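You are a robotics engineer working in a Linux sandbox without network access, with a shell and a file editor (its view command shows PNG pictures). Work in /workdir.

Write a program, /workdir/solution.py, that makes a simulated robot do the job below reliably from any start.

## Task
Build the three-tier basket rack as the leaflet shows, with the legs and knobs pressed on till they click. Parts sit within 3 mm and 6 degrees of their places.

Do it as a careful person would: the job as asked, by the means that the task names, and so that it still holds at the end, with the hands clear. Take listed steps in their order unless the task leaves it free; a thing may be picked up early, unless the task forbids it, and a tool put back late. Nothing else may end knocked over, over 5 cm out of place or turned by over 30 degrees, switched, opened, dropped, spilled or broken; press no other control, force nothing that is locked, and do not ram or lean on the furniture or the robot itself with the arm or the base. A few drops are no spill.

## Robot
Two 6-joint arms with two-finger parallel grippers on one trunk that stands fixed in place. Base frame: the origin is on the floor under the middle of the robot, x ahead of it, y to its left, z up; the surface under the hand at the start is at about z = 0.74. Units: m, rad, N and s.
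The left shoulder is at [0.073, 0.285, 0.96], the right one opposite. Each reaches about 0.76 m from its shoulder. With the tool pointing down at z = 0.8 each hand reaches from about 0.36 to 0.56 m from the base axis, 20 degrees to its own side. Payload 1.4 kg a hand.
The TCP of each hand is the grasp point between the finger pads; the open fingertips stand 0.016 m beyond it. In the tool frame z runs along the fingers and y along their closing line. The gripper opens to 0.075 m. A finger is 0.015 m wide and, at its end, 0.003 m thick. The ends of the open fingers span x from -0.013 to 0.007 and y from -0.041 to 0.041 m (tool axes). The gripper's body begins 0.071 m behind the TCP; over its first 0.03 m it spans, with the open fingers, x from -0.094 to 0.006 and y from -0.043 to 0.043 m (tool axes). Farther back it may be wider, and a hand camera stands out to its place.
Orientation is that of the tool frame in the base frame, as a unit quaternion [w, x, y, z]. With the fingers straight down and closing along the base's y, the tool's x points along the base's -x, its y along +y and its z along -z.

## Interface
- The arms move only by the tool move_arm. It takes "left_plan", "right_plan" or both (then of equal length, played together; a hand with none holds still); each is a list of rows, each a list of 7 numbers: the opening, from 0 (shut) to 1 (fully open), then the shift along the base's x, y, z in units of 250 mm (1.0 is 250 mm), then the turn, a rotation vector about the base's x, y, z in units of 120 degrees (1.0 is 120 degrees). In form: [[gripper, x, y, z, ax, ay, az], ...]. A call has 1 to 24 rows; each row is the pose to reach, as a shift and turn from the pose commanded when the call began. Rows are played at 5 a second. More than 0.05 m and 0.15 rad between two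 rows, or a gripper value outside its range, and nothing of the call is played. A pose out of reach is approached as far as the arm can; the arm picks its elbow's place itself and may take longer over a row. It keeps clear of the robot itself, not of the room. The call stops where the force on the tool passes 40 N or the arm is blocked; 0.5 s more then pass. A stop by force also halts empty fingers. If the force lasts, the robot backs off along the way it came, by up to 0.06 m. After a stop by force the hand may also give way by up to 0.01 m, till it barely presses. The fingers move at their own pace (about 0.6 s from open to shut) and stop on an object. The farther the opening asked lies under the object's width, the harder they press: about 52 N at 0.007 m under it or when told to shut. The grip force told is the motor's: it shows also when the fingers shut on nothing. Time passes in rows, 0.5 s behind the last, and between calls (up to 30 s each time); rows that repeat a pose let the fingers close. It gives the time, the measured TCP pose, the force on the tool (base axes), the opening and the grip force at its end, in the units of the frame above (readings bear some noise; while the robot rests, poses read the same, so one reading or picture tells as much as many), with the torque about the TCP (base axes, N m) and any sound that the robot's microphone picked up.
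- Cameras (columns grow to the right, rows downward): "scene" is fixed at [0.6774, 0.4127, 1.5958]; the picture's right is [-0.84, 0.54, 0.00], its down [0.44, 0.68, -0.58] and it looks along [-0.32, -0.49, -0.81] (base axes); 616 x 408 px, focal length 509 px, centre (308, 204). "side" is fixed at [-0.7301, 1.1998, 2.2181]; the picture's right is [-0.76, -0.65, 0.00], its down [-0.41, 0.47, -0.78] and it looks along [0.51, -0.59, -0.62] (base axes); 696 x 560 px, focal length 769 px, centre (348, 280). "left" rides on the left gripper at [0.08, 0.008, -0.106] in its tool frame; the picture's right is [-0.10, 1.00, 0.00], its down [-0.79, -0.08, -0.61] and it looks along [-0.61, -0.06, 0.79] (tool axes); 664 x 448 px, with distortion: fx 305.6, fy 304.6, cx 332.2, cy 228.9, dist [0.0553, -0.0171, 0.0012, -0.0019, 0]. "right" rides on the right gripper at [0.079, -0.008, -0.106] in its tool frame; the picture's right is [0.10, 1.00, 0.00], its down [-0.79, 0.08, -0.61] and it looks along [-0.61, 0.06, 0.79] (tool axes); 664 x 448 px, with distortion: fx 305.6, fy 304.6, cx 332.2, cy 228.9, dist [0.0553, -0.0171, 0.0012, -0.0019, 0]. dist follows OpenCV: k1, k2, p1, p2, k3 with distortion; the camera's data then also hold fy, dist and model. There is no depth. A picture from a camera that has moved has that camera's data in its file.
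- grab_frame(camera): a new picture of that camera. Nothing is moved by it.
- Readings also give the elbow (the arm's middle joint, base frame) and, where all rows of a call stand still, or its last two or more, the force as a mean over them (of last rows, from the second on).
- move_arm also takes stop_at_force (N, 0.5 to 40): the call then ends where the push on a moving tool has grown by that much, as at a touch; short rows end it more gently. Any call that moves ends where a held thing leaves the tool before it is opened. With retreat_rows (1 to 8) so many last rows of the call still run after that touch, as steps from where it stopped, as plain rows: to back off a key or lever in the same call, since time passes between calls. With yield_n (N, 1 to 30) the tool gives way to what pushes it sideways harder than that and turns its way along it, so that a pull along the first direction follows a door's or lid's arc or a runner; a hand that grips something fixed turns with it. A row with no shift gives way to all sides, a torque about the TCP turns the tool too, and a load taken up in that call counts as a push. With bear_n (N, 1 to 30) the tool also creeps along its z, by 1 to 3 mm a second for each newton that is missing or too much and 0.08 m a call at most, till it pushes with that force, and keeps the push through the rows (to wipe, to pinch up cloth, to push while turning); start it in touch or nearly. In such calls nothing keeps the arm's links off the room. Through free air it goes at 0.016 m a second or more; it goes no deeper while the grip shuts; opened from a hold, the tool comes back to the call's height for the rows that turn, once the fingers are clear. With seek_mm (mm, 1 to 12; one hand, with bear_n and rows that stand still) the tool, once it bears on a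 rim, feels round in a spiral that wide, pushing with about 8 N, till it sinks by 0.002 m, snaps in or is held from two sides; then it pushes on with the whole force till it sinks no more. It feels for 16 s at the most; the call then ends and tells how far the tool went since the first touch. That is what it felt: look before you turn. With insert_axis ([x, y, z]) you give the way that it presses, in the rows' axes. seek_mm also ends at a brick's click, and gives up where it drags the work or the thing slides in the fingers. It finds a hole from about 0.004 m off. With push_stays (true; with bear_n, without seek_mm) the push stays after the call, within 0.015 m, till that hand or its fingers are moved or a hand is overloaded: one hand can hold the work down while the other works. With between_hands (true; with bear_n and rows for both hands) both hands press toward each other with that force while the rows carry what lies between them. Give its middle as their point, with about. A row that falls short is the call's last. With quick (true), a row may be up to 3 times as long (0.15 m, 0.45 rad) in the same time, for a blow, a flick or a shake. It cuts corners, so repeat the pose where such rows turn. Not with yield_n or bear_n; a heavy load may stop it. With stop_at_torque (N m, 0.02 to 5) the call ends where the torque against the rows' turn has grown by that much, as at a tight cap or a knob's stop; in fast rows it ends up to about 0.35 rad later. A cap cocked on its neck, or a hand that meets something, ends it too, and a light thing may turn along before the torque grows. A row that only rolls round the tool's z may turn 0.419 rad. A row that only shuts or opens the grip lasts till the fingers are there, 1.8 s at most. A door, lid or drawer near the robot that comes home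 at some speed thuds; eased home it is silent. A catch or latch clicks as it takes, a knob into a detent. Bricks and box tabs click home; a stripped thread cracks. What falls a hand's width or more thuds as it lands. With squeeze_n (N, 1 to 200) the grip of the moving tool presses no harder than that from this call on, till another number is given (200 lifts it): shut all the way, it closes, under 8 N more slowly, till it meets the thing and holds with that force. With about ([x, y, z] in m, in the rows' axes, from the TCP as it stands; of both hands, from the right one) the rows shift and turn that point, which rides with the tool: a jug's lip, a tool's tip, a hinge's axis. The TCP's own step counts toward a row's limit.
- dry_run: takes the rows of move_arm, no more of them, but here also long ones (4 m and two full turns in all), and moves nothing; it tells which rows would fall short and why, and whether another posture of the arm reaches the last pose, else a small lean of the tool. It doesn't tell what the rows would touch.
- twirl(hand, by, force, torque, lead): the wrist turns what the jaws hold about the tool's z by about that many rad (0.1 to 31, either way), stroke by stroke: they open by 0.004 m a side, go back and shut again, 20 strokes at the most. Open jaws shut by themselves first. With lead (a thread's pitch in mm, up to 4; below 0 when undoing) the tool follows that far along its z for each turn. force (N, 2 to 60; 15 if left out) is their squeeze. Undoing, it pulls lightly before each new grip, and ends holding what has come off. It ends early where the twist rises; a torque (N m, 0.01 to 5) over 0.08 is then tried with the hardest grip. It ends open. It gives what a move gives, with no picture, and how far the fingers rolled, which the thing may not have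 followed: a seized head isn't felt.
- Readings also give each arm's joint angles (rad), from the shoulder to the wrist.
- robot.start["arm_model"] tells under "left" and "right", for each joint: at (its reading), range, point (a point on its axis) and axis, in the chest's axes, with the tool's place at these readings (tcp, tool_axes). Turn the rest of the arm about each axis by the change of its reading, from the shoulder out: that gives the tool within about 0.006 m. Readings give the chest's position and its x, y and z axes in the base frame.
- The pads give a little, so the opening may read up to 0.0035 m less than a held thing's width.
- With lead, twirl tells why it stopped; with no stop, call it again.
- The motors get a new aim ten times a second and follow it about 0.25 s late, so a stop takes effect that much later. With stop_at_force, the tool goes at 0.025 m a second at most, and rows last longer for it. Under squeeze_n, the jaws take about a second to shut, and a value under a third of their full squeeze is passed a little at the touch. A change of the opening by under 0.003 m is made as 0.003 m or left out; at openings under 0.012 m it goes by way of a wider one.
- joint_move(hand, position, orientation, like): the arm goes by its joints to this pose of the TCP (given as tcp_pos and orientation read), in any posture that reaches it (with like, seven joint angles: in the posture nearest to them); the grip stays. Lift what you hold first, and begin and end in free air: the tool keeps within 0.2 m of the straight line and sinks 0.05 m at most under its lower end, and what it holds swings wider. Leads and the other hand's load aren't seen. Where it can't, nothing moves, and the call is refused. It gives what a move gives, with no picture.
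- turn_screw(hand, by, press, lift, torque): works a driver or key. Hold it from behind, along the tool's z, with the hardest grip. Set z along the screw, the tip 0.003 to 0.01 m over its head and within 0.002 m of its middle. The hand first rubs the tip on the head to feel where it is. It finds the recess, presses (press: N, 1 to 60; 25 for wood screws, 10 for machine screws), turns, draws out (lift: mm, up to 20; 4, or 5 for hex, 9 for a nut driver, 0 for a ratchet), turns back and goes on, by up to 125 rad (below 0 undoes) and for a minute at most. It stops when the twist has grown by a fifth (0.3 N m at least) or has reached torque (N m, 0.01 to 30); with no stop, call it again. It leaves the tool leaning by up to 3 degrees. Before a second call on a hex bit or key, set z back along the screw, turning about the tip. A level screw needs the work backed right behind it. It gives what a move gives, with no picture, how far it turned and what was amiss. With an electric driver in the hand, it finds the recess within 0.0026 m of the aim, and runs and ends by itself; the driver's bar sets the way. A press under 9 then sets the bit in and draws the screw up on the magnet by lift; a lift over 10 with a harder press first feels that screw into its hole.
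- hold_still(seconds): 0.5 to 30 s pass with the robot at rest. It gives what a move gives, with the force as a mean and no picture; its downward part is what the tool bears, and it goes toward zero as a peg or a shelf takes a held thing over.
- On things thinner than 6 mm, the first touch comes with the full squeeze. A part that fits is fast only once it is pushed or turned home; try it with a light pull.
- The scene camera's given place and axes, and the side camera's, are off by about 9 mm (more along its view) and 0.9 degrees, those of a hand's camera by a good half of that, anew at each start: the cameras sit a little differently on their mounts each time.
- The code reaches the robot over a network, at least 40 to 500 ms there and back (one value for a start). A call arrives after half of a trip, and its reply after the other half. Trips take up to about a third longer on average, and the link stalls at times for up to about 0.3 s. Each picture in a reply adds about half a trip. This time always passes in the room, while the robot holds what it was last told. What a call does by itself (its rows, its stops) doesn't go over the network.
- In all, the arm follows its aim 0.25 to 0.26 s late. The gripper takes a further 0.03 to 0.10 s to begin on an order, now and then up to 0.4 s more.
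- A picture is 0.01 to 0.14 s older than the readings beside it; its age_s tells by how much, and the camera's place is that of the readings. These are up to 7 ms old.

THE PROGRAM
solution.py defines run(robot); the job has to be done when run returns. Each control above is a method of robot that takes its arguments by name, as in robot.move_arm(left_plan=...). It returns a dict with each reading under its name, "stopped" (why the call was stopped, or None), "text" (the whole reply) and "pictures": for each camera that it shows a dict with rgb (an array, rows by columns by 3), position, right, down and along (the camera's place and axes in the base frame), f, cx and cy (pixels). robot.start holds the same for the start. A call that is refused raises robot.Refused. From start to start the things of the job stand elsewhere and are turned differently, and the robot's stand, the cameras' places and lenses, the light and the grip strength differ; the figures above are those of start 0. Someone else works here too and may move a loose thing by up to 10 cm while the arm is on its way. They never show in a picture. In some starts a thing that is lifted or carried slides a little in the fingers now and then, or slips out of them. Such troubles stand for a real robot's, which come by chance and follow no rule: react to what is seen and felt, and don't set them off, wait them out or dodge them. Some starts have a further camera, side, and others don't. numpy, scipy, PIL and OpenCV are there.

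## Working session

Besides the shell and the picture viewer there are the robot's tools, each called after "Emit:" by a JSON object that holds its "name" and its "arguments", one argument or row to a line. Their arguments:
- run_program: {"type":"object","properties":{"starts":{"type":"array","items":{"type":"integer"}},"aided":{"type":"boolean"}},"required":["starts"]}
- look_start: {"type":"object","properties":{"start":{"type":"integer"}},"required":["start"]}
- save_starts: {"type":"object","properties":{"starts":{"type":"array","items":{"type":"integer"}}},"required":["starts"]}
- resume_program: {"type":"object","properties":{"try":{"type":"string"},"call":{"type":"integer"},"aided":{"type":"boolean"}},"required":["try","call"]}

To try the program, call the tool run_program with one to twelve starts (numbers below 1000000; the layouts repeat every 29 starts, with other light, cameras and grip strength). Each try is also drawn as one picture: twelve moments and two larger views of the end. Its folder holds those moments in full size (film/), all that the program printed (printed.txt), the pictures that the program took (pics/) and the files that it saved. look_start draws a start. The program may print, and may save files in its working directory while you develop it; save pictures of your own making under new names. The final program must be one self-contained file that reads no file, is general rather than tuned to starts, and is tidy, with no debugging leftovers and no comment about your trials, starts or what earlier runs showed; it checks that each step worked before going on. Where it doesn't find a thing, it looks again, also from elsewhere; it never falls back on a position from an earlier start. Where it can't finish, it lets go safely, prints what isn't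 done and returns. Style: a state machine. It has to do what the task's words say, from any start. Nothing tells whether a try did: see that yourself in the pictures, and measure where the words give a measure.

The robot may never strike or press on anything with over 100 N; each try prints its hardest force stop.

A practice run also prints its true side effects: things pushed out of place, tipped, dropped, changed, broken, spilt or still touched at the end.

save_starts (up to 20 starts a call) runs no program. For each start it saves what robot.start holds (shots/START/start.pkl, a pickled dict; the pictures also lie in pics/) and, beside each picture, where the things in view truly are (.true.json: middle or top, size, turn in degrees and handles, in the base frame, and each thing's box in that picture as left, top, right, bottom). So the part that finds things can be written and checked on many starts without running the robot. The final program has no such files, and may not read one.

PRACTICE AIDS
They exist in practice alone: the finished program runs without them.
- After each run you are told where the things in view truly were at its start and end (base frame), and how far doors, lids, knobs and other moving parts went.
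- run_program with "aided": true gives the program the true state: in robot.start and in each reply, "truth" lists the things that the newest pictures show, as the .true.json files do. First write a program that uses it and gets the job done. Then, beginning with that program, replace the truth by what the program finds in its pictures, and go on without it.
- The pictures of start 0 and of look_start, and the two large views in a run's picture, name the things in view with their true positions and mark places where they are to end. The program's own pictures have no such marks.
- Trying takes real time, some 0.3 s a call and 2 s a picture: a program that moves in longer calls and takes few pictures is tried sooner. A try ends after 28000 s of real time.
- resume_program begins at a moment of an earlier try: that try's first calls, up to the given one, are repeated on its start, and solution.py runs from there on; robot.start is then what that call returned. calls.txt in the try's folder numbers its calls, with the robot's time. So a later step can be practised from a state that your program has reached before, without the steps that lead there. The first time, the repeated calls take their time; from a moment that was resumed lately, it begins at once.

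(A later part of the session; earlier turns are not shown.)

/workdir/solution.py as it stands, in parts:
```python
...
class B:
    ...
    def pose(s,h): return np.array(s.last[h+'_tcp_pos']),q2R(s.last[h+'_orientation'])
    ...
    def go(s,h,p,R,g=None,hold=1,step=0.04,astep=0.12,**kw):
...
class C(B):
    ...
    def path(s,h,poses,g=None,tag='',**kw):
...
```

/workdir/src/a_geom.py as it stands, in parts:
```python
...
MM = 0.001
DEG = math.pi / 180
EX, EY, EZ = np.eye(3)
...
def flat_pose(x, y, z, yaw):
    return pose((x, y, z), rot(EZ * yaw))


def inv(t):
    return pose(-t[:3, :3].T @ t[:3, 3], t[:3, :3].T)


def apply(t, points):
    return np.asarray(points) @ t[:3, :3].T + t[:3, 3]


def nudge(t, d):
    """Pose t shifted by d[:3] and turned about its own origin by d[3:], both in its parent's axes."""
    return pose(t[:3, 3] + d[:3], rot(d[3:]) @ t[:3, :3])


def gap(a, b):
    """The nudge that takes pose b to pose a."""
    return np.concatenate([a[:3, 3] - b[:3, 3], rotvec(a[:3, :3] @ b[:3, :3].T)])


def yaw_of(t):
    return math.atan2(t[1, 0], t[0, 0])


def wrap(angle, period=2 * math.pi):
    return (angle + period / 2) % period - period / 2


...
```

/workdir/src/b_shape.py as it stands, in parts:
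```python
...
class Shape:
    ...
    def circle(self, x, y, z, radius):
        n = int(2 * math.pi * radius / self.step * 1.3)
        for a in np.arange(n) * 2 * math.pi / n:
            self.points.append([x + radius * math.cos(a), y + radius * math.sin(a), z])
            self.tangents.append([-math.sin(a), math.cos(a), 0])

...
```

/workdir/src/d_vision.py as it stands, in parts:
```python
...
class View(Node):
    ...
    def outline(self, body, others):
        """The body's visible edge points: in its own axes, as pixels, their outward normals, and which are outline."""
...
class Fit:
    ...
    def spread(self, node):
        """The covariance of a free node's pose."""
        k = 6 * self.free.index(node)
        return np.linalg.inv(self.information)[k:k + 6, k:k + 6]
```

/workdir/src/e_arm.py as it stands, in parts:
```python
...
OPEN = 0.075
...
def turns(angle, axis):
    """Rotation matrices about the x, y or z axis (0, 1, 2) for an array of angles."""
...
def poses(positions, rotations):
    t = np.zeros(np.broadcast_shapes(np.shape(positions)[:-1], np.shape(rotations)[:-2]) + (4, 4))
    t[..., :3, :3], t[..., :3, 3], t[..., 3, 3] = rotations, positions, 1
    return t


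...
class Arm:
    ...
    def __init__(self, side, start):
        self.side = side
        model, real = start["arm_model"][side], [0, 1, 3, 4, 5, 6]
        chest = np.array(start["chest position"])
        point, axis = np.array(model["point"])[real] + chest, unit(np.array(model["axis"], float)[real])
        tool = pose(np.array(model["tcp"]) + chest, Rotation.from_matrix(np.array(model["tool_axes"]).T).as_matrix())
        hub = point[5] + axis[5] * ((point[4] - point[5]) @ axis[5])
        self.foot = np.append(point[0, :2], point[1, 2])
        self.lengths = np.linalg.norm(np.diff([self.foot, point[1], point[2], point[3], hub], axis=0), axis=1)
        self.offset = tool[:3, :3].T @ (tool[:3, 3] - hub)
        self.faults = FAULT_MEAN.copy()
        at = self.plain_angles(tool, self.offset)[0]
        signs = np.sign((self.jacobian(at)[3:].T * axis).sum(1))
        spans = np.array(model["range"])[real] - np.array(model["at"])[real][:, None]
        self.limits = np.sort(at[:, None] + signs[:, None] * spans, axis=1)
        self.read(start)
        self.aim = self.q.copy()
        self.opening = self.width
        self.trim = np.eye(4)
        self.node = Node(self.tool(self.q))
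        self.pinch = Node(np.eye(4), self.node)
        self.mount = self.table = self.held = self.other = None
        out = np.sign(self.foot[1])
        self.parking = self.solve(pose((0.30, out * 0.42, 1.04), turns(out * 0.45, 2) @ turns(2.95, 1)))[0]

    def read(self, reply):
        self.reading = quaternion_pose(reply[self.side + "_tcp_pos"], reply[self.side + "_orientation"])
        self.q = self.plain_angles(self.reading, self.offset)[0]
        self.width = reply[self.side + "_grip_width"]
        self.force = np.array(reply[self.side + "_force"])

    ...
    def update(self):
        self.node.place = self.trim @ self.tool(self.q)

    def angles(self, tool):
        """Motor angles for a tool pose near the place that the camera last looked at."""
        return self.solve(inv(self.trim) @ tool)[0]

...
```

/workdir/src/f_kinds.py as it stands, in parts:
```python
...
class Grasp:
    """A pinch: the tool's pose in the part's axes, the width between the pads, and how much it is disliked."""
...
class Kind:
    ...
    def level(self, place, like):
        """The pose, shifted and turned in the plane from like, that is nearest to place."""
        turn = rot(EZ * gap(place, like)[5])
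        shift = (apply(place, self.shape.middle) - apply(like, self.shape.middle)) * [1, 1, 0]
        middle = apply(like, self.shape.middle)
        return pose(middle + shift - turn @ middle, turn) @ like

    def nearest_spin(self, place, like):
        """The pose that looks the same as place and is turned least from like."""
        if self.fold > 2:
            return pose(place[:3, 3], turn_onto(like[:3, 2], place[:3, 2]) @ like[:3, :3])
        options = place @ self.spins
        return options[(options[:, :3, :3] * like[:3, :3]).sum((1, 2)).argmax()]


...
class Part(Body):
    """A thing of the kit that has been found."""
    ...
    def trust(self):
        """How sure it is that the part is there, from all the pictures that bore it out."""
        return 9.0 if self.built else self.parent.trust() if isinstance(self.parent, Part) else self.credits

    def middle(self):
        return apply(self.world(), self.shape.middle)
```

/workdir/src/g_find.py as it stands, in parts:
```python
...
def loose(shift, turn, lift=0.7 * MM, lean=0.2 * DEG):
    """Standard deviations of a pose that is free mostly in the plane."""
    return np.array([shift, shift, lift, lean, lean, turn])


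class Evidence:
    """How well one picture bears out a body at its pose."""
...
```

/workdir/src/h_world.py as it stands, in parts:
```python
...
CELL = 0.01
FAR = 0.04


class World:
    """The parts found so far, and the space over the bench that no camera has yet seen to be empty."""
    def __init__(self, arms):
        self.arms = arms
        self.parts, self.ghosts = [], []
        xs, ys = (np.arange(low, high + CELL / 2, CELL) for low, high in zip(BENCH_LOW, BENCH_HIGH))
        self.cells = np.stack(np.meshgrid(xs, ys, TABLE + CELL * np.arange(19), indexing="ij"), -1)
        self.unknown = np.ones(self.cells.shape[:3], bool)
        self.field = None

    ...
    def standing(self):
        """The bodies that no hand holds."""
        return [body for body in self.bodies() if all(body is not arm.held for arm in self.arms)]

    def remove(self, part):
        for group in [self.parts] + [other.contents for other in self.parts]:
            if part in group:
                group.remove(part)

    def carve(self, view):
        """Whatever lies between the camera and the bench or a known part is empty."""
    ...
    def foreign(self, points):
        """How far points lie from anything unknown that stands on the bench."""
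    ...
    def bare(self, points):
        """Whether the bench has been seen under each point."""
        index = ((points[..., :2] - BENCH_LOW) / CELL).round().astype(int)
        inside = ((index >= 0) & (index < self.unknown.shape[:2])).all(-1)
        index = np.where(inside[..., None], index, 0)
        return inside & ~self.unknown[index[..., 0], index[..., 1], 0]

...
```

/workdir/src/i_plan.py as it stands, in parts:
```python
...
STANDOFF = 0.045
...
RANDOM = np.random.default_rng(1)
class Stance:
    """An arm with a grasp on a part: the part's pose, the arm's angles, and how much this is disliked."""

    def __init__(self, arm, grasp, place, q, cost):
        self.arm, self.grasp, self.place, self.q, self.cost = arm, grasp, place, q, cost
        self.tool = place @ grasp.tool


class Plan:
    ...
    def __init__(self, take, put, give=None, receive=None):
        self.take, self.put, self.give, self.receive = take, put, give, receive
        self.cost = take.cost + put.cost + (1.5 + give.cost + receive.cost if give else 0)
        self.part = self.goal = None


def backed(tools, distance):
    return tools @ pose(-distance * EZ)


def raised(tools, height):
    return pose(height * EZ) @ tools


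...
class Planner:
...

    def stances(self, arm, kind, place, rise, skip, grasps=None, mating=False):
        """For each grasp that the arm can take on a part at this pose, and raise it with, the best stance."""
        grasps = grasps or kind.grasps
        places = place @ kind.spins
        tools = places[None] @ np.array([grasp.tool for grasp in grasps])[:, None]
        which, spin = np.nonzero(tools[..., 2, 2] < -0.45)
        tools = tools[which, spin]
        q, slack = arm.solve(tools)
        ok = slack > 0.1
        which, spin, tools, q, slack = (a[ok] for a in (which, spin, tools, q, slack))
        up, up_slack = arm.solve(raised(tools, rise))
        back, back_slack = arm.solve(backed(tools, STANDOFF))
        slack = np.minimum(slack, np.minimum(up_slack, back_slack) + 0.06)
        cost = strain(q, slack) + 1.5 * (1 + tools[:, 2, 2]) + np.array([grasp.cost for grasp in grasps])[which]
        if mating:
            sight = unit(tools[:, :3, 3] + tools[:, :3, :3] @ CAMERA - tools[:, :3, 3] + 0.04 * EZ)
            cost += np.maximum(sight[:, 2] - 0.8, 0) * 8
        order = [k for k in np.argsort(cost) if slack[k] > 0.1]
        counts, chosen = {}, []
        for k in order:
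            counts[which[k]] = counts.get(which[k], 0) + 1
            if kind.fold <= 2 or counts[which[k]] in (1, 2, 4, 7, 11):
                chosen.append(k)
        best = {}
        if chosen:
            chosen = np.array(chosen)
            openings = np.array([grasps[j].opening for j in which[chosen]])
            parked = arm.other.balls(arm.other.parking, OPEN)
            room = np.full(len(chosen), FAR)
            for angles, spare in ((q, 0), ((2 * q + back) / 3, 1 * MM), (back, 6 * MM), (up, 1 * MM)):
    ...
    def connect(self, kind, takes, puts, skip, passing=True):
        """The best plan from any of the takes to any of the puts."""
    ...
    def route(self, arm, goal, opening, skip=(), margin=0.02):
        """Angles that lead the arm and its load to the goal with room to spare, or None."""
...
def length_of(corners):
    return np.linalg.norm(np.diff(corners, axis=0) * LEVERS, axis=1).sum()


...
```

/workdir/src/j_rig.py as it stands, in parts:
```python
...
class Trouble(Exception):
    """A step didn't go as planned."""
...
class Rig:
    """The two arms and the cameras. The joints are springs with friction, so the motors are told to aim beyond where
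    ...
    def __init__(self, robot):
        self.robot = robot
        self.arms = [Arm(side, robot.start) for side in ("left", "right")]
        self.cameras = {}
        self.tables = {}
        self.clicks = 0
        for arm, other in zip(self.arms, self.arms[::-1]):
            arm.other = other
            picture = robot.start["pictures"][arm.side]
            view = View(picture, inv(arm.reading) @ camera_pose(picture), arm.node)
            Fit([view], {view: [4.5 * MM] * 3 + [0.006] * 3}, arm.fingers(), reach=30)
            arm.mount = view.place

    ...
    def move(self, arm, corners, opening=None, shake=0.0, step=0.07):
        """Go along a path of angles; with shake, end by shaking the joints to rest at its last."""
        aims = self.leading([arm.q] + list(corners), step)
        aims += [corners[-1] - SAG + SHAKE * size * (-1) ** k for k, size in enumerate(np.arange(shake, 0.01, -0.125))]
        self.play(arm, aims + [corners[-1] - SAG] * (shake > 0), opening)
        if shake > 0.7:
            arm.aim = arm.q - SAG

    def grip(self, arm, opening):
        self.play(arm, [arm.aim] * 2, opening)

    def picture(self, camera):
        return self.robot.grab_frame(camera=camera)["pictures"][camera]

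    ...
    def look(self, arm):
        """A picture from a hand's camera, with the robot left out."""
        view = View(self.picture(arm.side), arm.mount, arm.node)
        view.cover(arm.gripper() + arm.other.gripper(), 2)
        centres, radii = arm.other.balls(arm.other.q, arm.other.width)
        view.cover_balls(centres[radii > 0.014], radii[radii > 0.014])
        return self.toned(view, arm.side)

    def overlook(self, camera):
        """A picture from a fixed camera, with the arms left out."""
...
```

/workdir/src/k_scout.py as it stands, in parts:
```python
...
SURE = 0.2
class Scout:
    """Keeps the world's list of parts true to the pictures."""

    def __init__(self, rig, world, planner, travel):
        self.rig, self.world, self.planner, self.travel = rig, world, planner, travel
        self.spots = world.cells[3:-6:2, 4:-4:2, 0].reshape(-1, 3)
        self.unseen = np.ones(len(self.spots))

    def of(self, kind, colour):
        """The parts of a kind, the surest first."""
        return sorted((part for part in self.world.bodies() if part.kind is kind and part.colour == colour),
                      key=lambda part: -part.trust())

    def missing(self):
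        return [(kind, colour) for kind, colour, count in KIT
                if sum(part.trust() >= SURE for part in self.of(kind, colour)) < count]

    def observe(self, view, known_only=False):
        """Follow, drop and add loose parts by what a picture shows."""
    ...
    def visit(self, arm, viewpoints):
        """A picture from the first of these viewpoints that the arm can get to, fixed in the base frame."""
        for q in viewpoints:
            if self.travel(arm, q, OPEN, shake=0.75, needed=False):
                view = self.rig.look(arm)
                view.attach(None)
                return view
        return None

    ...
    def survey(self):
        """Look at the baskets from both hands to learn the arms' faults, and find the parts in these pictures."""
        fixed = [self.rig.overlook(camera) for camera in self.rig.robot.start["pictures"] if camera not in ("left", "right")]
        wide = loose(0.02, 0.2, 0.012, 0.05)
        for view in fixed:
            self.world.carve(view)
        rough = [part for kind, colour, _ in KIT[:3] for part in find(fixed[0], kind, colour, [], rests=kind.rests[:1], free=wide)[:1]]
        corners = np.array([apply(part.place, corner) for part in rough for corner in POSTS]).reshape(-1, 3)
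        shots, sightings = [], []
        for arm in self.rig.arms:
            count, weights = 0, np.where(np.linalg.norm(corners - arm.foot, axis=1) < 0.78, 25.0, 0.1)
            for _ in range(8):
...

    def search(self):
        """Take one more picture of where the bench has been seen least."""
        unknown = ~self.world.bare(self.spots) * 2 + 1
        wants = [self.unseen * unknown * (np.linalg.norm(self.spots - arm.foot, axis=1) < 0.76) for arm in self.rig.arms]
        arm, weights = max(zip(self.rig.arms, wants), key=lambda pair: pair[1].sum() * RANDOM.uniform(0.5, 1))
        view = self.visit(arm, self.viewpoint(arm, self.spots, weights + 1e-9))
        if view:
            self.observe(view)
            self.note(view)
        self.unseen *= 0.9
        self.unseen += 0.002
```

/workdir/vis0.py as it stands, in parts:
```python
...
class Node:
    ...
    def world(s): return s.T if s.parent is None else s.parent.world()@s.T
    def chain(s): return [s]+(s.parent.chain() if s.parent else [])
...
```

View /workdir/tmp/plan29.png

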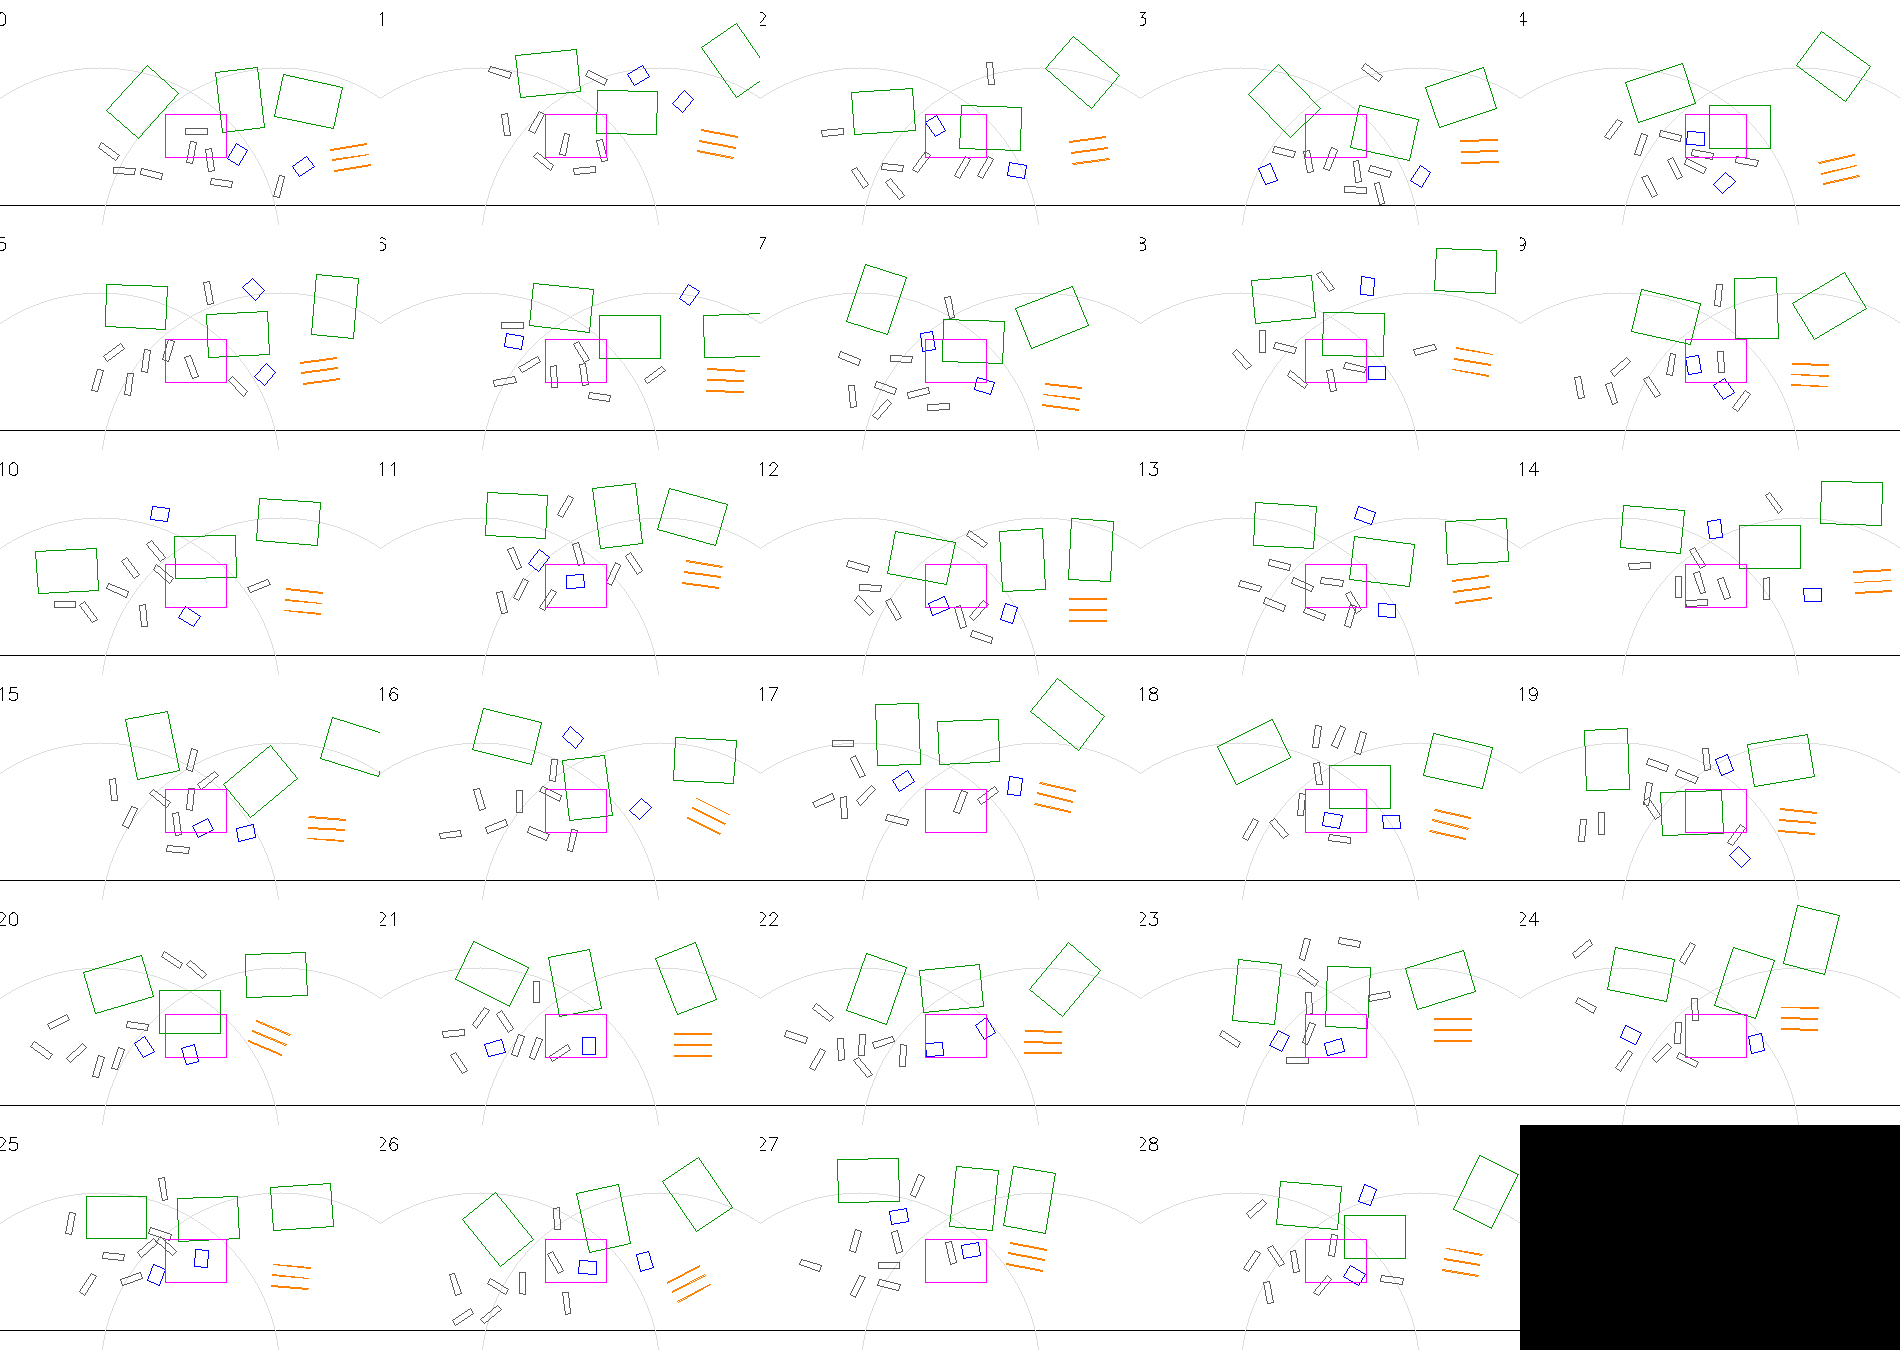

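```bash
cd /workdir && git init -q 2>/dev/null; printf 'runs\nshots\ntmp\n*.pkl\npics\nstart0\n__pycache__\n' > .gitignore; mkdir -p old && mv t[0-9]*.py e[0-9].py base*.py fing.py kin.py tri.py vis0.py old/ && python3 - <<'E'
import re
def sub(f,a,b,n=1):
    s=open(f).read(); assert a in s,(f,a); open(f,'w').write(s.replace(a,b) if n==0 else s.replace(a,b,n))
# world: cells as a constant
sub('src/h_world.py','''FAR = 0.04

''','''CELLS = np.stack(np.meshgrid(*(np.arange(low, high + CELL / 2, CELL) for low, high in zip(BENCH_LOW, BENCH_HIGH)),
                             TABLE + CELL * np.arange(19), indexing="ij"), -1)
FAR = 0.04

''')
sub('src/h_world.py','''        xs, ys = (np.arange(low, high + CELL / 2, CELL) for low, high in zip(BENCH_LOW, BENCH_HIGH))
        self.cells = np.stack(np.meshgrid(xs, ys, TABLE + CELL * np.arange(19), indexing="ij"), -1)
''','')
sub('src/h_world.py','self.cells','CELLS',0)
sub('src/k_scout.py','world.cells','CELLS',0)
sub('src/i_plan.py','''    def stances(self, arm, kind, place, rise, skip, grasps=None, mating=False):
        """For each grasp that the arm can take on a part at this pose, and raise it with, the best stance."""
        grasps = grasps or kind.grasps
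        places = place @ kind.spins
''','''    def stances(self, arm, grasps, places, rise, skip, mating=False):
        """For each grasp that the arm can take on a part, and raise it with, the best stance. The places are poses of
        the part that look alike."""
''')
sub('src/i_plan.py','if kind.fold <= 2 or counts[which[k]] in (1, 2, 4, 7, 11):','if counts[which[k]] in (1, 2, 4, 7, 11):')
sub('src/i_plan.py','''        self.part = self.goal = None
''','')
sub('src/i_plan.py','''        self.tool = place @ grasp.tool
''','''        self.tool = place @ grasp.tool
        self.at = None
''')
sub('src/i_plan.py','''    """An arm with a grasp on a part: the part's pose, the arm's angles, and how much this is disliked."""''',
'''    """An arm with a grasp on a part: the part's pose, the arm's angles, how much this is disliked, and the part or
    seat that it is at."""''')
sub('src/e_arm.py','self.mount = self.table = self.held = self.other = None','self.mount = self.held = self.grasp = self.other = None')
sub('src/k_scout.py','''    def __init__(self, rig, world, planner, travel):
        self.rig, self.world, self.planner, self.travel = rig, world, planner, travel
''','''    def __init__(self, rig, world, mover):
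        self.rig, self.world, self.mover = rig, world, mover
''')
sub('src/k_scout.py','if self.travel(arm, q, OPEN, shake=0.75, needed=False):','if self.mover.reach(arm, q, OPEN, shake=0.75):')
sub('src/k_scout.py','''        fixed = [self.rig.overlook(camera) for camera in self.rig.robot.start["pictures"] if camera not in ("left", "right")]
''','''        self.world.carve(self.rig.overlook("scene"))
        for arm in self.rig.arms[::-1]:
            self.mover.park(arm)
        fixed = [self.rig.overlook(camera) for camera in ("scene", "side") if camera in self.rig.robot.start["pictures"]]
''')
sub('src/k_scout.py','''    def search(self):''','''    def focus(self, arm, part):
        """Find a part anew from close by."""
        whole = part.parent if isinstance(part.parent, Part) else part
        whole.distance = 1.0
        view = self.rig.look(arm)
        self.observe(view)
        if whole not in self.world.parts:
            raise Trouble(f"the {whole.kind.name} isn't where it was")
        seen = Evidence(view, part, self.world.bodies())
        log("focus", part.kind.name, f"shown {seen.shown:.2f} score {seen.score:.2f}")
        if seen.score < 0.6:
            self.doubt(whole)
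            raise Trouble(f"the {part.kind.name} can't be made out")

    def doubt(self, part):
        """Have the next search look for a part again, first where it was."""
        part.credits = 0.0
        self.unseen += 30 * np.exp(-(np.linalg.norm((self.spots - part.middle())[:, :2], axis=1) / 0.1) ** 2)

    def search(self):''')
E
cat >> src/j_rig.py <<'E'


class Mover:
    """Moves an arm through free air, with the other one out of its way."""

    def __init__(self, rig, planner):
        self.rig, self.planner = rig, planner

    def reach(self, arm, q, opening=None, skip=(), shake=0.0):
        """Go to these angles by any free way, and say whether there was one."""
        if not arm.other.held and q is not arm.parking:
            self.park(arm.other)
        corners = self.planner.route(arm, q, arm.width if opening is None else max(opening, arm.width), skip)
        if corners:
            self.rig.move(arm, corners[1:], opening, shake)
        return bool(corners)

    def travel(self, arm, q, opening=None, skip=(), shake=0.0):
        if not self.reach(arm, q, opening, skip, shake):
            raise Trouble(f"the {arm.side} arm finds no free way")

    def park(self, arm):
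        if length_of([arm.q, arm.parking]) > 0.08:
            self.travel(arm, arm.parking)

    def glide(self, arm, tool, shake=0.0, step=10 * MM):
        """Take the tool straight to a pose nearby."""
        start = arm.node.place
        way = gap(tool, start)
        count = int(np.linalg.norm(way * [1, 1, 1, 0.1, 0.1, 0.1]) / step) + 1
        self.rig.move(arm, [arm.angles(nudge(start, way * (k + 1) / count)) for k in range(count)], shake=shake)
E
cat > src/l_hands.py <<'E'


# ---------------------------------------------------------------- the rack

PITCH = 101.2 * MM
STUD = 12 * MM
HOVER = 8 * MM


class Seat(Node):
    """Where a part is to go. Over the last `depth` of its way down it slides on to what is there."""

    def __init__(self, kind, colour, place, parent=None, depth=0.0):
        super().__init__(place, parent)
        self.kind, self.colour, self.depth = kind, colour, depth
        self.ghost = Part(kind, colour, np.eye(4), self)
        self.part = None
        self.rise = max(depth + HOVER, 0.02)


def leaflet():
    """The leaflet's steps, each a list of seats. The first seat is the rack's site on the bench."""
    steps, basket = [], None
    for colour, post in (("green", (LEG, "white")), ("yellow", (LEG, "white")), ("red", (KNOB, "black"))):
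        basket = Seat(BASKET, colour, pose(PITCH * EZ), basket, STUD if basket else 0.0)
        steps += [[basket], [Seat(DIVIDER, "white", flat_pose(0, 0, 5.9 * MM, 90 * DEG), basket, 36 * MM)],
                  [Seat(*post, pose(point), basket, STUD) for point in POSTS]]
    return steps + [[Seat(CUP, "blue", flat_pose(end * 113 * MM, 0, 0, end * 90 * DEG), basket, 16 * MM) for end in (-1, 1)]]


# ---------------------------------------------------------------- what the hands do

ARM_PLAY = np.array([1.5 * MM] * 3 + [0.3 * DEG] * 3)
PINCH_PLAY = np.array([3 * MM, 0.4 * MM, 3 * MM, 0.7 * DEG, 4 * DEG, 0.7 * DEG])


def lift_of(part):
    return 0.03 if isinstance(part.parent, Part) else 0.02


class Hands:
    def __init__(self, rig, world, planner, mover, scout):
        self.rig, self.world, self.planner, self.mover, self.scout = rig, world, planner, mover, scout

    def take(self, stance):
        """Look at a part from close by, grip it and lift it."""
        arm, grasp, part = stance.arm, stance.grasp, stance.at
        arm.trim = np.eye(4)
        for _ in range(3):
            before = stance.tool
            self.mover.travel(arm, arm.angles(backed(before, STANDOFF)), grasp.opening, shake=0.75)
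            self.scout.focus(arm, part)
            place = part.kind.nearest_spin(part.world(), stance.place)
            stances = self.planner.stances(arm, [grasp], place[None], lift_of(part), [part])
            if not stances:
                raise Trouble(f"there is no room to grip the {part.kind.name} that way")
            stance = stances[0]
            log("restance", gap(stance.tool, before) * S6)
            if np.linalg.norm(gap(stance.tool, before) * [1, 1, 1, 0.05, 0.05, 0.05]) < 8 * MM:
                break
        self.mover.glide(arm, backed(stance.tool, 0.025))
        self.mover.glide(arm, stance.tool, shake=0.625)
        log("at grasp", gap(arm.node.place, stance.tool) * S6)
        lift = lift_of(part)
        self.close(arm, part, grasp, stance.place)
        self.mover.glide(arm, raised(arm.node.place, lift))

    def close(self, arm, part, grasp, place):
        """Shut the fingers on a part that is at this pose."""
        self.rig.grip(arm, 0.0)
        log("closed", arm.width * 1e3, grasp.width * 1e3)
        if not -4.5 * MM < arm.width - grasp.width < 2 * MM:
            self.rig.grip(arm, grasp.opening)
            self.mover.glide(arm, backed(arm.node.place, STANDOFF))
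            raise Trouble(f"the fingers didn't get the {part.kind.name}")
        self.world.remove(part)
        self.world.parts.append(part)
        off = gap(inv(arm.node.place) @ place @ grasp.tool, np.eye(4))
        arm.pinch.place = nudge(np.eye(4), off * [1, 0, 1, 0, 1, 0])
        part.place, part.parent = inv(grasp.tool), arm.pinch
        arm.held, arm.grasp = part, grasp

    def let_go(self, arm):
        """Open the fingers and draw them back."""
        arm.held = None
        self.rig.grip(arm, arm.grasp.opening)
        self.mover.glide(arm, backed(arm.node.place, STANDOFF))

    def sight(self, arm, seat=None):
        """Find in a picture how the part lies in the fingers, and where the hand is by the basket that has the seat."""
        view = self.rig.look(arm)
        free, bodies = {arm.pinch: PINCH_PLAY}, [arm.held]
        basket = seat.parent if seat else None
        if basket:
            free.update({arm.node: ARM_PLAY, basket: loose(0.5 * MM, 0.3 * DEG, 0.5 * MM, 0.3 * DEG),
                         basket.chain()[-1]: loose(3 * MM, 2 * DEG, 0.01 * MM, 0.01 * DEG)})
            bodies += [part for part in self.world.parts if part.built and basket in part.chain()]
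        before = [n.place for n in free]
        fit = Fit([view], free, bodies, self.world.bodies(), reach=12)
        for n, b in zip(free, before):
            log("  fit", type(n).__name__, gap(n.place, b) * S6, np.sqrt(np.diag(fit.spread(n))) * S6)
        arm.trim = arm.node.place @ inv(arm.tool(arm.q))
        for body in bodies[:2]:
            seen = Evidence(view, body, self.world.bodies())
            log("  seen", body.kind.name, f"shown {seen.shown:.2f} score {seen.score:.2f}")
        show(view, bodies, self.world.bodies())

    def tool_for(self, arm, place, height=0.0):
        """The tool's pose that has the held part at a height over a pose that looks like this one."""
        place = arm.held.kind.nearest_spin(place, arm.held.world())
        return raised(place @ inv(arm.pinch.place @ arm.held.place), height)

    def hover(self, stance):
        arm = stance.arm
        tool = raised(stance.place @ inv(arm.pinch.place @ arm.held.place), stance.at.rise)
        self.mover.travel(arm, arm.angles(tool), shake=1.0)
        self.sight(arm, stance.at)

    def lay(self, stance):
        """Set the held part down on the bench."""
        arm, part, seat = stance.arm, stance.arm.held, stance.at
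        self.hover(stance)
        self.mover.glide(arm, self.tool_for(arm, seat.world(), 4 * MM))
        self.mover.glide(arm, self.tool_for(arm, seat.world(), -1.5 * MM), shake=0.5, step=3 * MM)
        log("laid", gap(part.world(), part.kind.nearest_spin(seat.world(), part.world())) * S6)
        part.place, part.parent = part.kind.level(part.world(), part.kind.nearest_spin(seat.world(), part.world())), None
        self.let_go(arm)
        self.scout.focus(arm, part)

    def miss(self, arm, seat):
        return gap(arm.held.world(), seat.kind.nearest_spin(seat.world(), arm.held.world()))

    def mate(self, stance):
        arm, part, seat = stance.arm, stance.arm.held, stance.at
        self.hover(stance)
        log("hover", self.miss(arm, seat) * S6)
        self.mover.glide(arm, self.tool_for(arm, seat.world(), seat.depth + 3 * MM), shake=1.0)
        log("aligned", self.miss(arm, seat) * S6)
        self.sight(arm, seat)
        log("seen", self.miss(arm, seat) * S6)
        raise SystemExit
E
cat > src/m_job.py <<'E'


# ---------------------------------------------------------------- choosing what to do

def footprint_gap(place, points):
    """How far, seen from above, the nearest of the points lies outside a basket at this pose."""
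    outside = np.abs(apply(inv(place), points)[:, :2]) - BASKET.shape.high[:2]
    return np.linalg.norm(np.maximum(outside, 0), axis=1).min()


def floor_points(kind):
    """Points that fill a kind of part as seen from above."""
    xs, ys = (np.linspace(low, high, int((high - low) / 0.02) + 2) for low, high in zip(kind.shape.low[:2], kind.shape.high[:2]))
    return np.vstack([kind.skin, [(x, y, kind.shape.middle[2]) for x in xs for y in ys]])


class Foreman:
    """Chooses the site, the next part and the way to move it."""

    def __init__(self, world, planner, scout):
        self.world, self.planner, self.scout = world, planner, scout
        self.steps = leaflet()
        self.site = self.steps[0][0]
        self.dislikes = {}

    def open_seats(self):
        return [seat for step in self.steps for seat in step if not seat.part]

    def next_seat(self):
        """The open seat of the first open step that is farthest from the robot."""
        step = next((step for step in self.steps if any(not seat.part for seat in step)), [])
        return max((seat for seat in step if not seat.part), key=lambda seat: seat.world()[0, 3], default=None)

    def supply(self, seat):
        return [part for part in self.scout.of(seat.kind, seat.colour) if not part.built and part.trust() >= SURE]

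    def loose_parts(self):
        return [part for part in self.world.parts if not part.built and part.kind is not HOLDER and part.colour != "green"]

    def choose_site(self):
        """Where both arms can reach all of the rack, with little in the way."""
        green = self.supply(self.site)[0]
        others = [(part, apply(part.world(), floor_points(part.kind))) for part in self.world.parts if part is not green]

        def cost(place):
            x, y = place[:2, 3]
            total = ((x - 0.435) / 0.04) ** 4 + ((y + 0.02) / 0.07) ** 4 + (wrap(yaw_of(place) - 90 * DEG, math.pi) / (14 * DEG)) ** 2
            for part, points in others:
                room = footprint_gap(place, points)
                if part.kind is HOLDER:
                    total += max(0.1 - room, 0) * 40 + 100 * (room < 0.03)
                else:
                    total += (6 if part.kind is BASKET else 1) * (room < 0.015) + 0.4 * (room < 0.035)
            return total + 30 * (~self.world.bare(apply(place, floor_points(BASKET)))).mean()

        options = [flat_pose(x, y, TABLE, yaw * DEG) for x in np.arange(0.39, 0.49, 0.01) for y in np.arange(-0.12, 0.08, 0.015)
                   for yaw in (80, 90, 100)]
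        self.site.place = min(options, key=cost)

    def takes(self, part, place=None):
        place = part.world() if place is None else place
        stances = [stance for arm in self.world.arms
                   for stance in self.planner.stances(arm, part.kind.grasps, place @ part.kind.spins, lift_of(part), [part])]
        for stance in stances:
            stance.at = part
            stance.cost += self.dislikes.get((part, stance.arm, stance.grasp), 0)
        return sorted(stances, key=lambda stance: stance.cost)

    def puts(self, seat, skip, takes=None):
        """The stances at a seat; with takes, only those with their grasps."""
        stances = []
        for arm in self.world.arms:
            grasps = seat.kind.grasps if takes is None else list(dict.fromkeys(t.grasp for t in takes if t.arm is arm))
            if grasps:
                stances += self.planner.stances(arm, grasps, seat.world() @ seat.kind.spins, seat.rise, skip, bool(seat.parent))
        for stance in stances:
            stance.at = seat
            stance.cost += self.dislikes.get((seat, stance.arm, stance.grasp), 0)
        return sorted(stances, key=lambda stance: stance.cost)

    def foresee(self, part):
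        """Have the planner see the rack as it will be when the last such part is needed; returns that step's seats."""
        seats = self.open_seats()
        last = max(k for k, seat in enumerate(seats) if (seat.kind, seat.colour) == (part.kind, part.colour))
        self.world.ghosts = [seat.ghost for seat in seats[:last]]
        return next(step for step in self.steps if seats[last] in step)

    def in_the_way(self):
        """The parts that lie on the site, or that no hand could get at once the rack stands."""
        found, everything = [], self.world.parts
        for part in self.loose_parts():
            if footprint_gap(self.site.world(), apply(part.world(), floor_points(part.kind))) < 0.012:
                found.append(part)
                continue
            self.foresee(part)
            self.world.parts = [other for other in everything if other.kind is HOLDER]
            takes = self.takes(part)
            self.world.ghosts = []
            if (not takes or takes[0].cost > 2.5) and any(take.cost < (takes[0].cost - 0.5 if takes else 9) for take in self.takes(part)):
                found.append(part)
            self.world.parts = everything
        return found

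    def bring(self, seat, takes):
        """The best plan that takes a part to a seat."""
        skip = list({take.at for take in takes if take.at is take.arm.held} | set(self.supply(seat) if seat is self.site else []))
        return self.planner.connect(seat.kind, takes, self.puts(seat, skip), skip)

    def spots(self, part, rest):
        """Free places for a part on the bench, the roomiest first."""
        count = 400
        places = poses(RANDOM.uniform([0.26, -0.5, TABLE], [0.62, 0.5, TABLE], (count, 3)),
                       turns(RANDOM.uniform(0, 2 * math.pi, count), 2)) @ rest
        points = floor_points(part.kind) @ np.swapaxes(places[:, :3, :3], 1, 2) + places[:, None, :3, 3]
        points[..., 2] = TABLE + 0.012
        ok = self.world.bare(points).all(1) & (points[..., 0].min(1) > 0.235)
        places, points = places[ok], points[ok]
        others = [apply(other.world(), floor_points(other.kind)) for other in self.world.standing() if other is not part]
        others = np.vstack(others)[:, :2]
        costs = []
        for place, own in zip(places, points):
            room = min(cdist(own[:, :2], others).min() - 0.008, self.world.foreign(own).min() - 0.01)
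            off_site = footprint_gap(self.site.world(), own)
            reach = min(np.linalg.norm((place[:3, 3] - arm.foot)[:2]) for arm in self.world.arms)
            costs.append(np.inf if room < 0.008 or off_site < 0.03 else
                         0.02 / min(room, 0.04) + 0.05 / min(off_site, 0.1) + ((reach - 0.36) / 0.15) ** 2)
        return [(costs[k], places[k]) for k in np.argsort(costs) if costs[k] < np.inf]

    def set_aside(self, part, takes):
        """A plan that lays a part on a free spot from which it can later be taken to its seat."""
        kind, best, least = part.kind, None, np.inf
        later = [put for seat in self.foresee(part) for put in self.puts(seat, [part, seat.ghost] + self.supply(self.site))]
        ghosts, self.world.ghosts = self.world.ghosts, []
        rest = kind.rests[0]
        for count, (cost, place) in enumerate(self.spots(part, rest)):
            if count > (10 if least < 8 else 40):
                break
            plan = self.planner.connect(kind, takes, self.puts(Seat(kind, part.colour, place), [part], takes), [part], False)
            if plan and cost + plan.cost < least:
                self.world.ghosts = ghosts
                again = self.takes(part, place)
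                self.world.ghosts = []
                then = self.planner.connect(kind, again, later, [part], False)
                cost += plan.cost + (then.cost if then else again[0].cost + 5 if again else np.inf)
                if cost < least:
                    best, least = plan, cost
        log("aside", kind.name, least)
        return best

    def plan(self):
        """The next move of a part, or None."""
        seat = self.next_seat()
        blocking = self.in_the_way() if seat is self.site else []
        log("blocking", [p.kind.name for p in blocking])
        for part, takes in sorted(((part, self.takes(part)) for part in blocking), key=lambda pair: pair[1][0].cost if pair[1] else 99):
            plan = takes and self.set_aside(part, takes)
            if plan:
                return plan
        takes = sorted((take for part in self.supply(seat) for take in self.takes(part)), key=lambda take: take.cost)
        return self.bring(seat, takes) if takes else None


# ---------------------------------------------------------------- the state machine

class Job:
    """Each state is a method that returns the next state."""

    def __init__(self, robot):
        self.rig = Rig(robot)
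        self.world = World(self.rig.arms)
        planner = Planner(self.world)
        self.mover = Mover(self.rig, planner)
        self.scout = Scout(self.rig, self.world, self.mover)
        self.hands = Hands(self.rig, self.world, planner, self.mover, self.scout)
        self.foreman = Foreman(self.world, planner, self.scout)
        self.plan = None
        self.searches = self.troubles = 0

    def run(self, state):
        while state:
            checkpoint(self, state)
            try:
                state = state()
            except Trouble as trouble:
                print(trouble)
                state = self.recover

    def survey(self):
        self.scout.survey()
        return self.search

    def search(self):
        log("missing", [(k.name, c) for k, c in self.scout.missing()])
        if self.scout.missing() and self.searches < 12:
            self.searches += 1
            self.scout.search()
            return self.search
        if not self.foreman.site.part:
            self.foreman.choose_site()
            log("site", self.foreman.site.place[:2, 3], yaw_of(self.foreman.site.place) / DEG)
        return self.decide

    def decide(self):
        if not self.foreman.open_seats():
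            return self.finish
        self.plan = self.foreman.plan()
        if not self.plan:
            return self.give_up
        describe(self.plan)
        return self.take

    def take(self):
        self.hands.take(self.plan.take)
        return self.hand_over if self.plan.give else self.put

    def hand_over(self):
        raise SystemExit

    def put(self):
        seat, part = self.plan.put.at, self.plan.take.at
        if seat.parent:
            self.hands.mate(self.plan.put)
        else:
            self.hands.lay(self.plan.put)
            if seat is self.foreman.site:
                seat.place = part.place
        if seat.parent or seat is self.foreman.site:
            seat.part, part.built, part.parent, part.place = part, True, seat, np.eye(4)
        return self.decide

    def recover(self):
        self.troubles += 1
        if any(arm.held for arm in self.rig.arms) or self.troubles > 5:
            return self.give_up
        return self.search

    def finish(self):
        for arm in self.rig.arms:
            self.mover.park(arm)

    def give_up(self):
        print("not done:", ", ".join(f"{seat.colour} {seat.kind.name}" for seat in self.foreman.open_seats()))


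def run(robot):
    job = Job(robot)
    job.run(job.survey)
E
cat > src/z_dev.py <<'E'


# ---------------------------------------------------------------- DEV
import pickle, gzip, os, time, sys, traceback, glob
np.set_printoptions(precision=2, suppress=True, linewidth=170)
S6 = np.array([1e3] * 3 + [57.3] * 3)
DEV = dict(calls=0, t0=time.time(), log=None, replies=[], simt=0.0, shown=0)


def log(*a):
    line = f"[{DEV['calls']} {DEV['simt']:.0f}s {time.process_time():.0f}c] " + " ".join(str(x) for x in a)
    if DEV["log"]:
        DEV["log"].write(line + "\n"); DEV["log"].flush()
    else:
        print(line)


def describe(plan):
    def one(s):
        return f"{s.arm.side[0]} c{s.cost:.1f} at{s.tool[:3,3]*1e3//1} tilt{math.degrees(math.acos(-s.tool[2,2])):.0f}"
    g = plan.take.grasp
    log("PLAN", plan.take.at.colour, plan.take.at.kind.name, one(plan.take), "->", "pass " + one(plan.give) + " " + one(plan.receive) + " ->" if plan.give else "",
        "SEAT" if plan.put.at.parent else "spot", one(plan.put), "grasp", g.tool[:3, 3] * 1e3 // 1, g.tool[:3, 2])


def drawn(v, bodies, s=1.5, others=()):
    im = cv2.resize(v.rgb[..., ::-1].astype(np.uint8), None, fx=s, fy=s, interpolation=cv2.INTER_CUBIC)
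    for b in bodies:
        P, u, n, o = v.outline(b, list(bodies) + list(others))
        for p, k in zip(u, o):
            cv2.circle(im, (int(((p[0] + .5) * s - .5) * 16), int(((p[1] + .5) * s - .5) * 16)), 11, (255, 0, 255) if k else (255, 255, 0), -1, cv2.LINE_AA, 4)
    return im


def show(view, bodies, others=()):
    if DEV.get("dir"):
        DEV["shown"] += 1
        cv2.imwrite(f"{DEV['dir']}/v{DEV['calls']:04d}_{DEV['shown']}.jpg", drawn(view, bodies, 1.5, others))


def constants():
    out = {"TRUNK": TRUNK, "PALM": PALM}
    for k in (BASKET, DIVIDER, LEG, KNOB, CUP, HOLDER):
        out["K" + k.name] = k; out["S" + k.name] = k.shape
    return out


class Saver(pickle.Pickler):
    def persistent_id(self, obj):
        if isinstance(obj, Recorder): return "robot"
        if isinstance(obj, type) and obj.__module__ == Node.__module__: return "T" + obj.__name__
        if isinstance(obj, Grasp):
            for k in (BASKET, DIVIDER, LEG, KNOB, CUP):
                if any(obj is g for g in k.grasps): return ("G", k.name, obj.tool.tobytes(), obj.width)
        if isinstance(obj, (Kind, Shape)):
            return next(n for n, c in constants().items() if c is obj)
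        return None


class Loader(pickle.Unpickler):
    def persistent_load(self, pid):
        if pid == "robot": return self.robot
        if isinstance(pid, tuple):
            tool = np.frombuffer(pid[2]).reshape(4, 4).copy()
            return next((g for g in constants()["K" + pid[1]].grasps if np.allclose(g.tool, tool, atol=1e-6)), Grasp(tool, pid[3], 0))
        if pid[0] == "T" and pid != "TRUNK": return globals()[pid[1:]]
        return constants()[pid]


def checkpoint(job, state):
    log("STATE", state.__name__)
    if DEV.get("dir"):
        field, job.world.field = job.world.field, None
        pairs, job.mover.planner.pairs = job.mover.planner.pairs, {}
        with gzip.open(f"{DEV['dir']}/s{DEV['calls']:04d}_{state.__name__}.pk", "wb", 1) as f:
            Saver(f).dump((job, state.__name__, RANDOM.bit_generator.state, DEV["calls"]))
        job.world.field, job.mover.planner.pairs = field, pairs


def restore(path, robot):
    loader = Loader(gzip.open(path)); loader.robot = robot
    job, name, RANDOM.bit_generator.state, DEV["calls"] = loader.load()
    return job, getattr(job, name)


class Recorder:
    def __init__(self, robot):
        self.robot, self.start = robot, robot.start
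        self.Refused = getattr(robot, "Refused", Exception)

    def __getattr__(self, name):
        def call(**kw):
            DEV["calls"] += 1
            reply = getattr(self.robot, name)(**kw)
            DEV["simt"] = reply.get("time", DEV["simt"])
            if DEV.get("dir"):
                with open(f"{DEV['dir']}/replies.pk", "ab") as f:
                    light = dict(reply, pictures={c: dict(p, rgb=cv2.imencode(".png", p["rgb"], [cv2.IMWRITE_PNG_COMPRESSION, 1])[1]) for c, p in (reply.get("pictures") or {}).items()})
                    pickle.dump((DEV["calls"], name, kw, light), f)
            if name != "grab_frame":
                odd = [l for l in reply["text"].split("\n") if l.strip() and not l.startswith(("left_", "right_", "time", "chest", "left ", "right "))]
                if odd: log("  TEXT", " | ".join(odd)[:400])
            return reply
        return call


def run(robot):
    os.makedirs("dev", exist_ok=True)
    DEV["dir"] = "dev"; DEV["log"] = open("log.txt", "w")
    rec = Recorder(robot)
    pickle.dump(robot.start, open("dev/start.pk", "wb"))
    global print
    say = print
    print = lambda *a: (log("PRINT", *a), say(*a))
    try:
        if RESUME:
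            job, state = restore(RESUME, rec)
            state = getattr(job, RESUME_STATE) if RESUME_STATE else state
        else:
            job = Job(rec); state = job.survey
        job.run(state)
    except SystemExit:
        pass
    except Exception:
        log(traceback.format_exc()); say(traceback.format_exc()[-600:])
    say("calls", DEV["calls"], "sim", DEV["simt"], "cpu", round(time.process_time()), "real", round(time.time() - DEV["t0"]))
E
cat > build.py <<'E'
import glob,sys,re
args=sys.argv[1:]
src=''.join(open(f).read() for f in sorted(glob.glob('/workdir/src/[a-w]_*.py')))
if args and args[0]=='final':
    import ast
    drop=set()
    for n in ast.walk(ast.parse(src)):
        if isinstance(n,ast.Expr) and isinstance(n.value,ast.Call) and getattr(n.value.func,'id','') in('log','show','describe','checkpoint'):
            drop|=set(range(n.lineno,n.end_lineno+1))
    src=''.join(l for k,l in enumerate(src.splitlines(True),1) if k not in drop and not l.rstrip().endswith('# DEV'))
    src=re.sub(r'\n{4,}','\n\n\n',src)
else:
    resume=None
    if args: resume=sorted(glob.glob(f'/workdir/runs/{args[0]}*/dev/s{int(args[1]):04d}_*.pk'),key=lambda f:__import__('os').path.getmtime(f))[0]
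    src+=open('/workdir/src/z_dev.py').read()+f'\nRESUME={resume!r}\nRESUME_STATE={(args[2] if len(args)>2 else None)!r}\n'
    for f in sorted(glob.glob('/workdir/src/x_*.py')): src+=open(f).read()
    print(resume)
compile(src,'solution.py','exec')
open('/workdir/solution.py','w').write(src)
E
cat > dv.py <<'E'
import pickle,glob,time,os,sys
for f in sorted(glob.glob('/workdir/src/[a-w]_*.py'))+['/workdir/src/z_dev.py']: exec(compile(open(f).read(),f,'exec'))
sys.path.insert(0,'/workdir')
from mont import mont
def rundir(r): return glob.glob(f'/workdir/runs/{r}*')[0]
def replies(r):
    out={}
    with open(rundir(r)+'/dev/replies.pk','rb') as f:
        while True:
            try: n,name,kw,rep=pickle.load(f)
            except EOFError: return out
            out[n]=(name,kw,rep)
class Replay:
    def __init__(s,r):
        s.rep=replies(r); s.start=pickle.load(open(rundir(r)+'/dev/start.pk','rb')); s.Refused=Exception
    def __getattr__(s,name):
        def call(**kw):
            if DEV['calls'] not in s.rep: raise SystemExit('replay over')
            n,k,rep=s.rep[DEV['calls']]
            if n!=name or (name=='grab_frame' and k!=kw): raise SystemExit(f'replay diverged at {DEV["calls"]}: {n} vs {name}')
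            return dict(rep,pictures={c:dict(p,rgb=cv2.imdecode(p['rgb'],1)) for c,p in rep['pictures'].items()})
        return call
def load(r,call,name='*'):
    os.makedirs('/workdir/tmp/d',exist_ok=True)
    f=sorted(glob.glob(rundir(r)+f'/dev/s{call:04d}_{name}.pk'),key=os.path.getmtime)[0]
    return restore(f,Recorder(Replay(r)))
E
python3 build.py && git add -A >/dev/null && git -c user.name=me -c user.email=me@x commit -qm "first job" && python3 -c "
import time;t=time.time()
import solution as s;print(time.time()-t,[(k.name,len(k.grasps)) for k in (s.BASKET,s.DIVIDER,s.LEG,s.KNOB,s.CUP)])"
```

```text
Nonebash: git: command not found
```

```bash
cd /workdir && rm -f .gitignore; cat > snap.sh <<'E'
#!/bin/bash
mkdir -p /workdir/snaps; tar czf /workdir/snaps/$(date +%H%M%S)_$1.tgz -C /workdir src
E
chmod +x snap.sh; ./snap.sh first; python3 -c "
import time;t=time.time()
import solution as s;print(time.time()-t,[(k.name,len(k.grasps)) for k in (s.BASKET,s.DIVIDER,s.LEG,s.KNOB,s.CUP)])"
```

```text
0.6735661029815674 [('basket', 70), ('divider', 576), ('leg', 356), ('knob', 198), ('cup', 154)]
```

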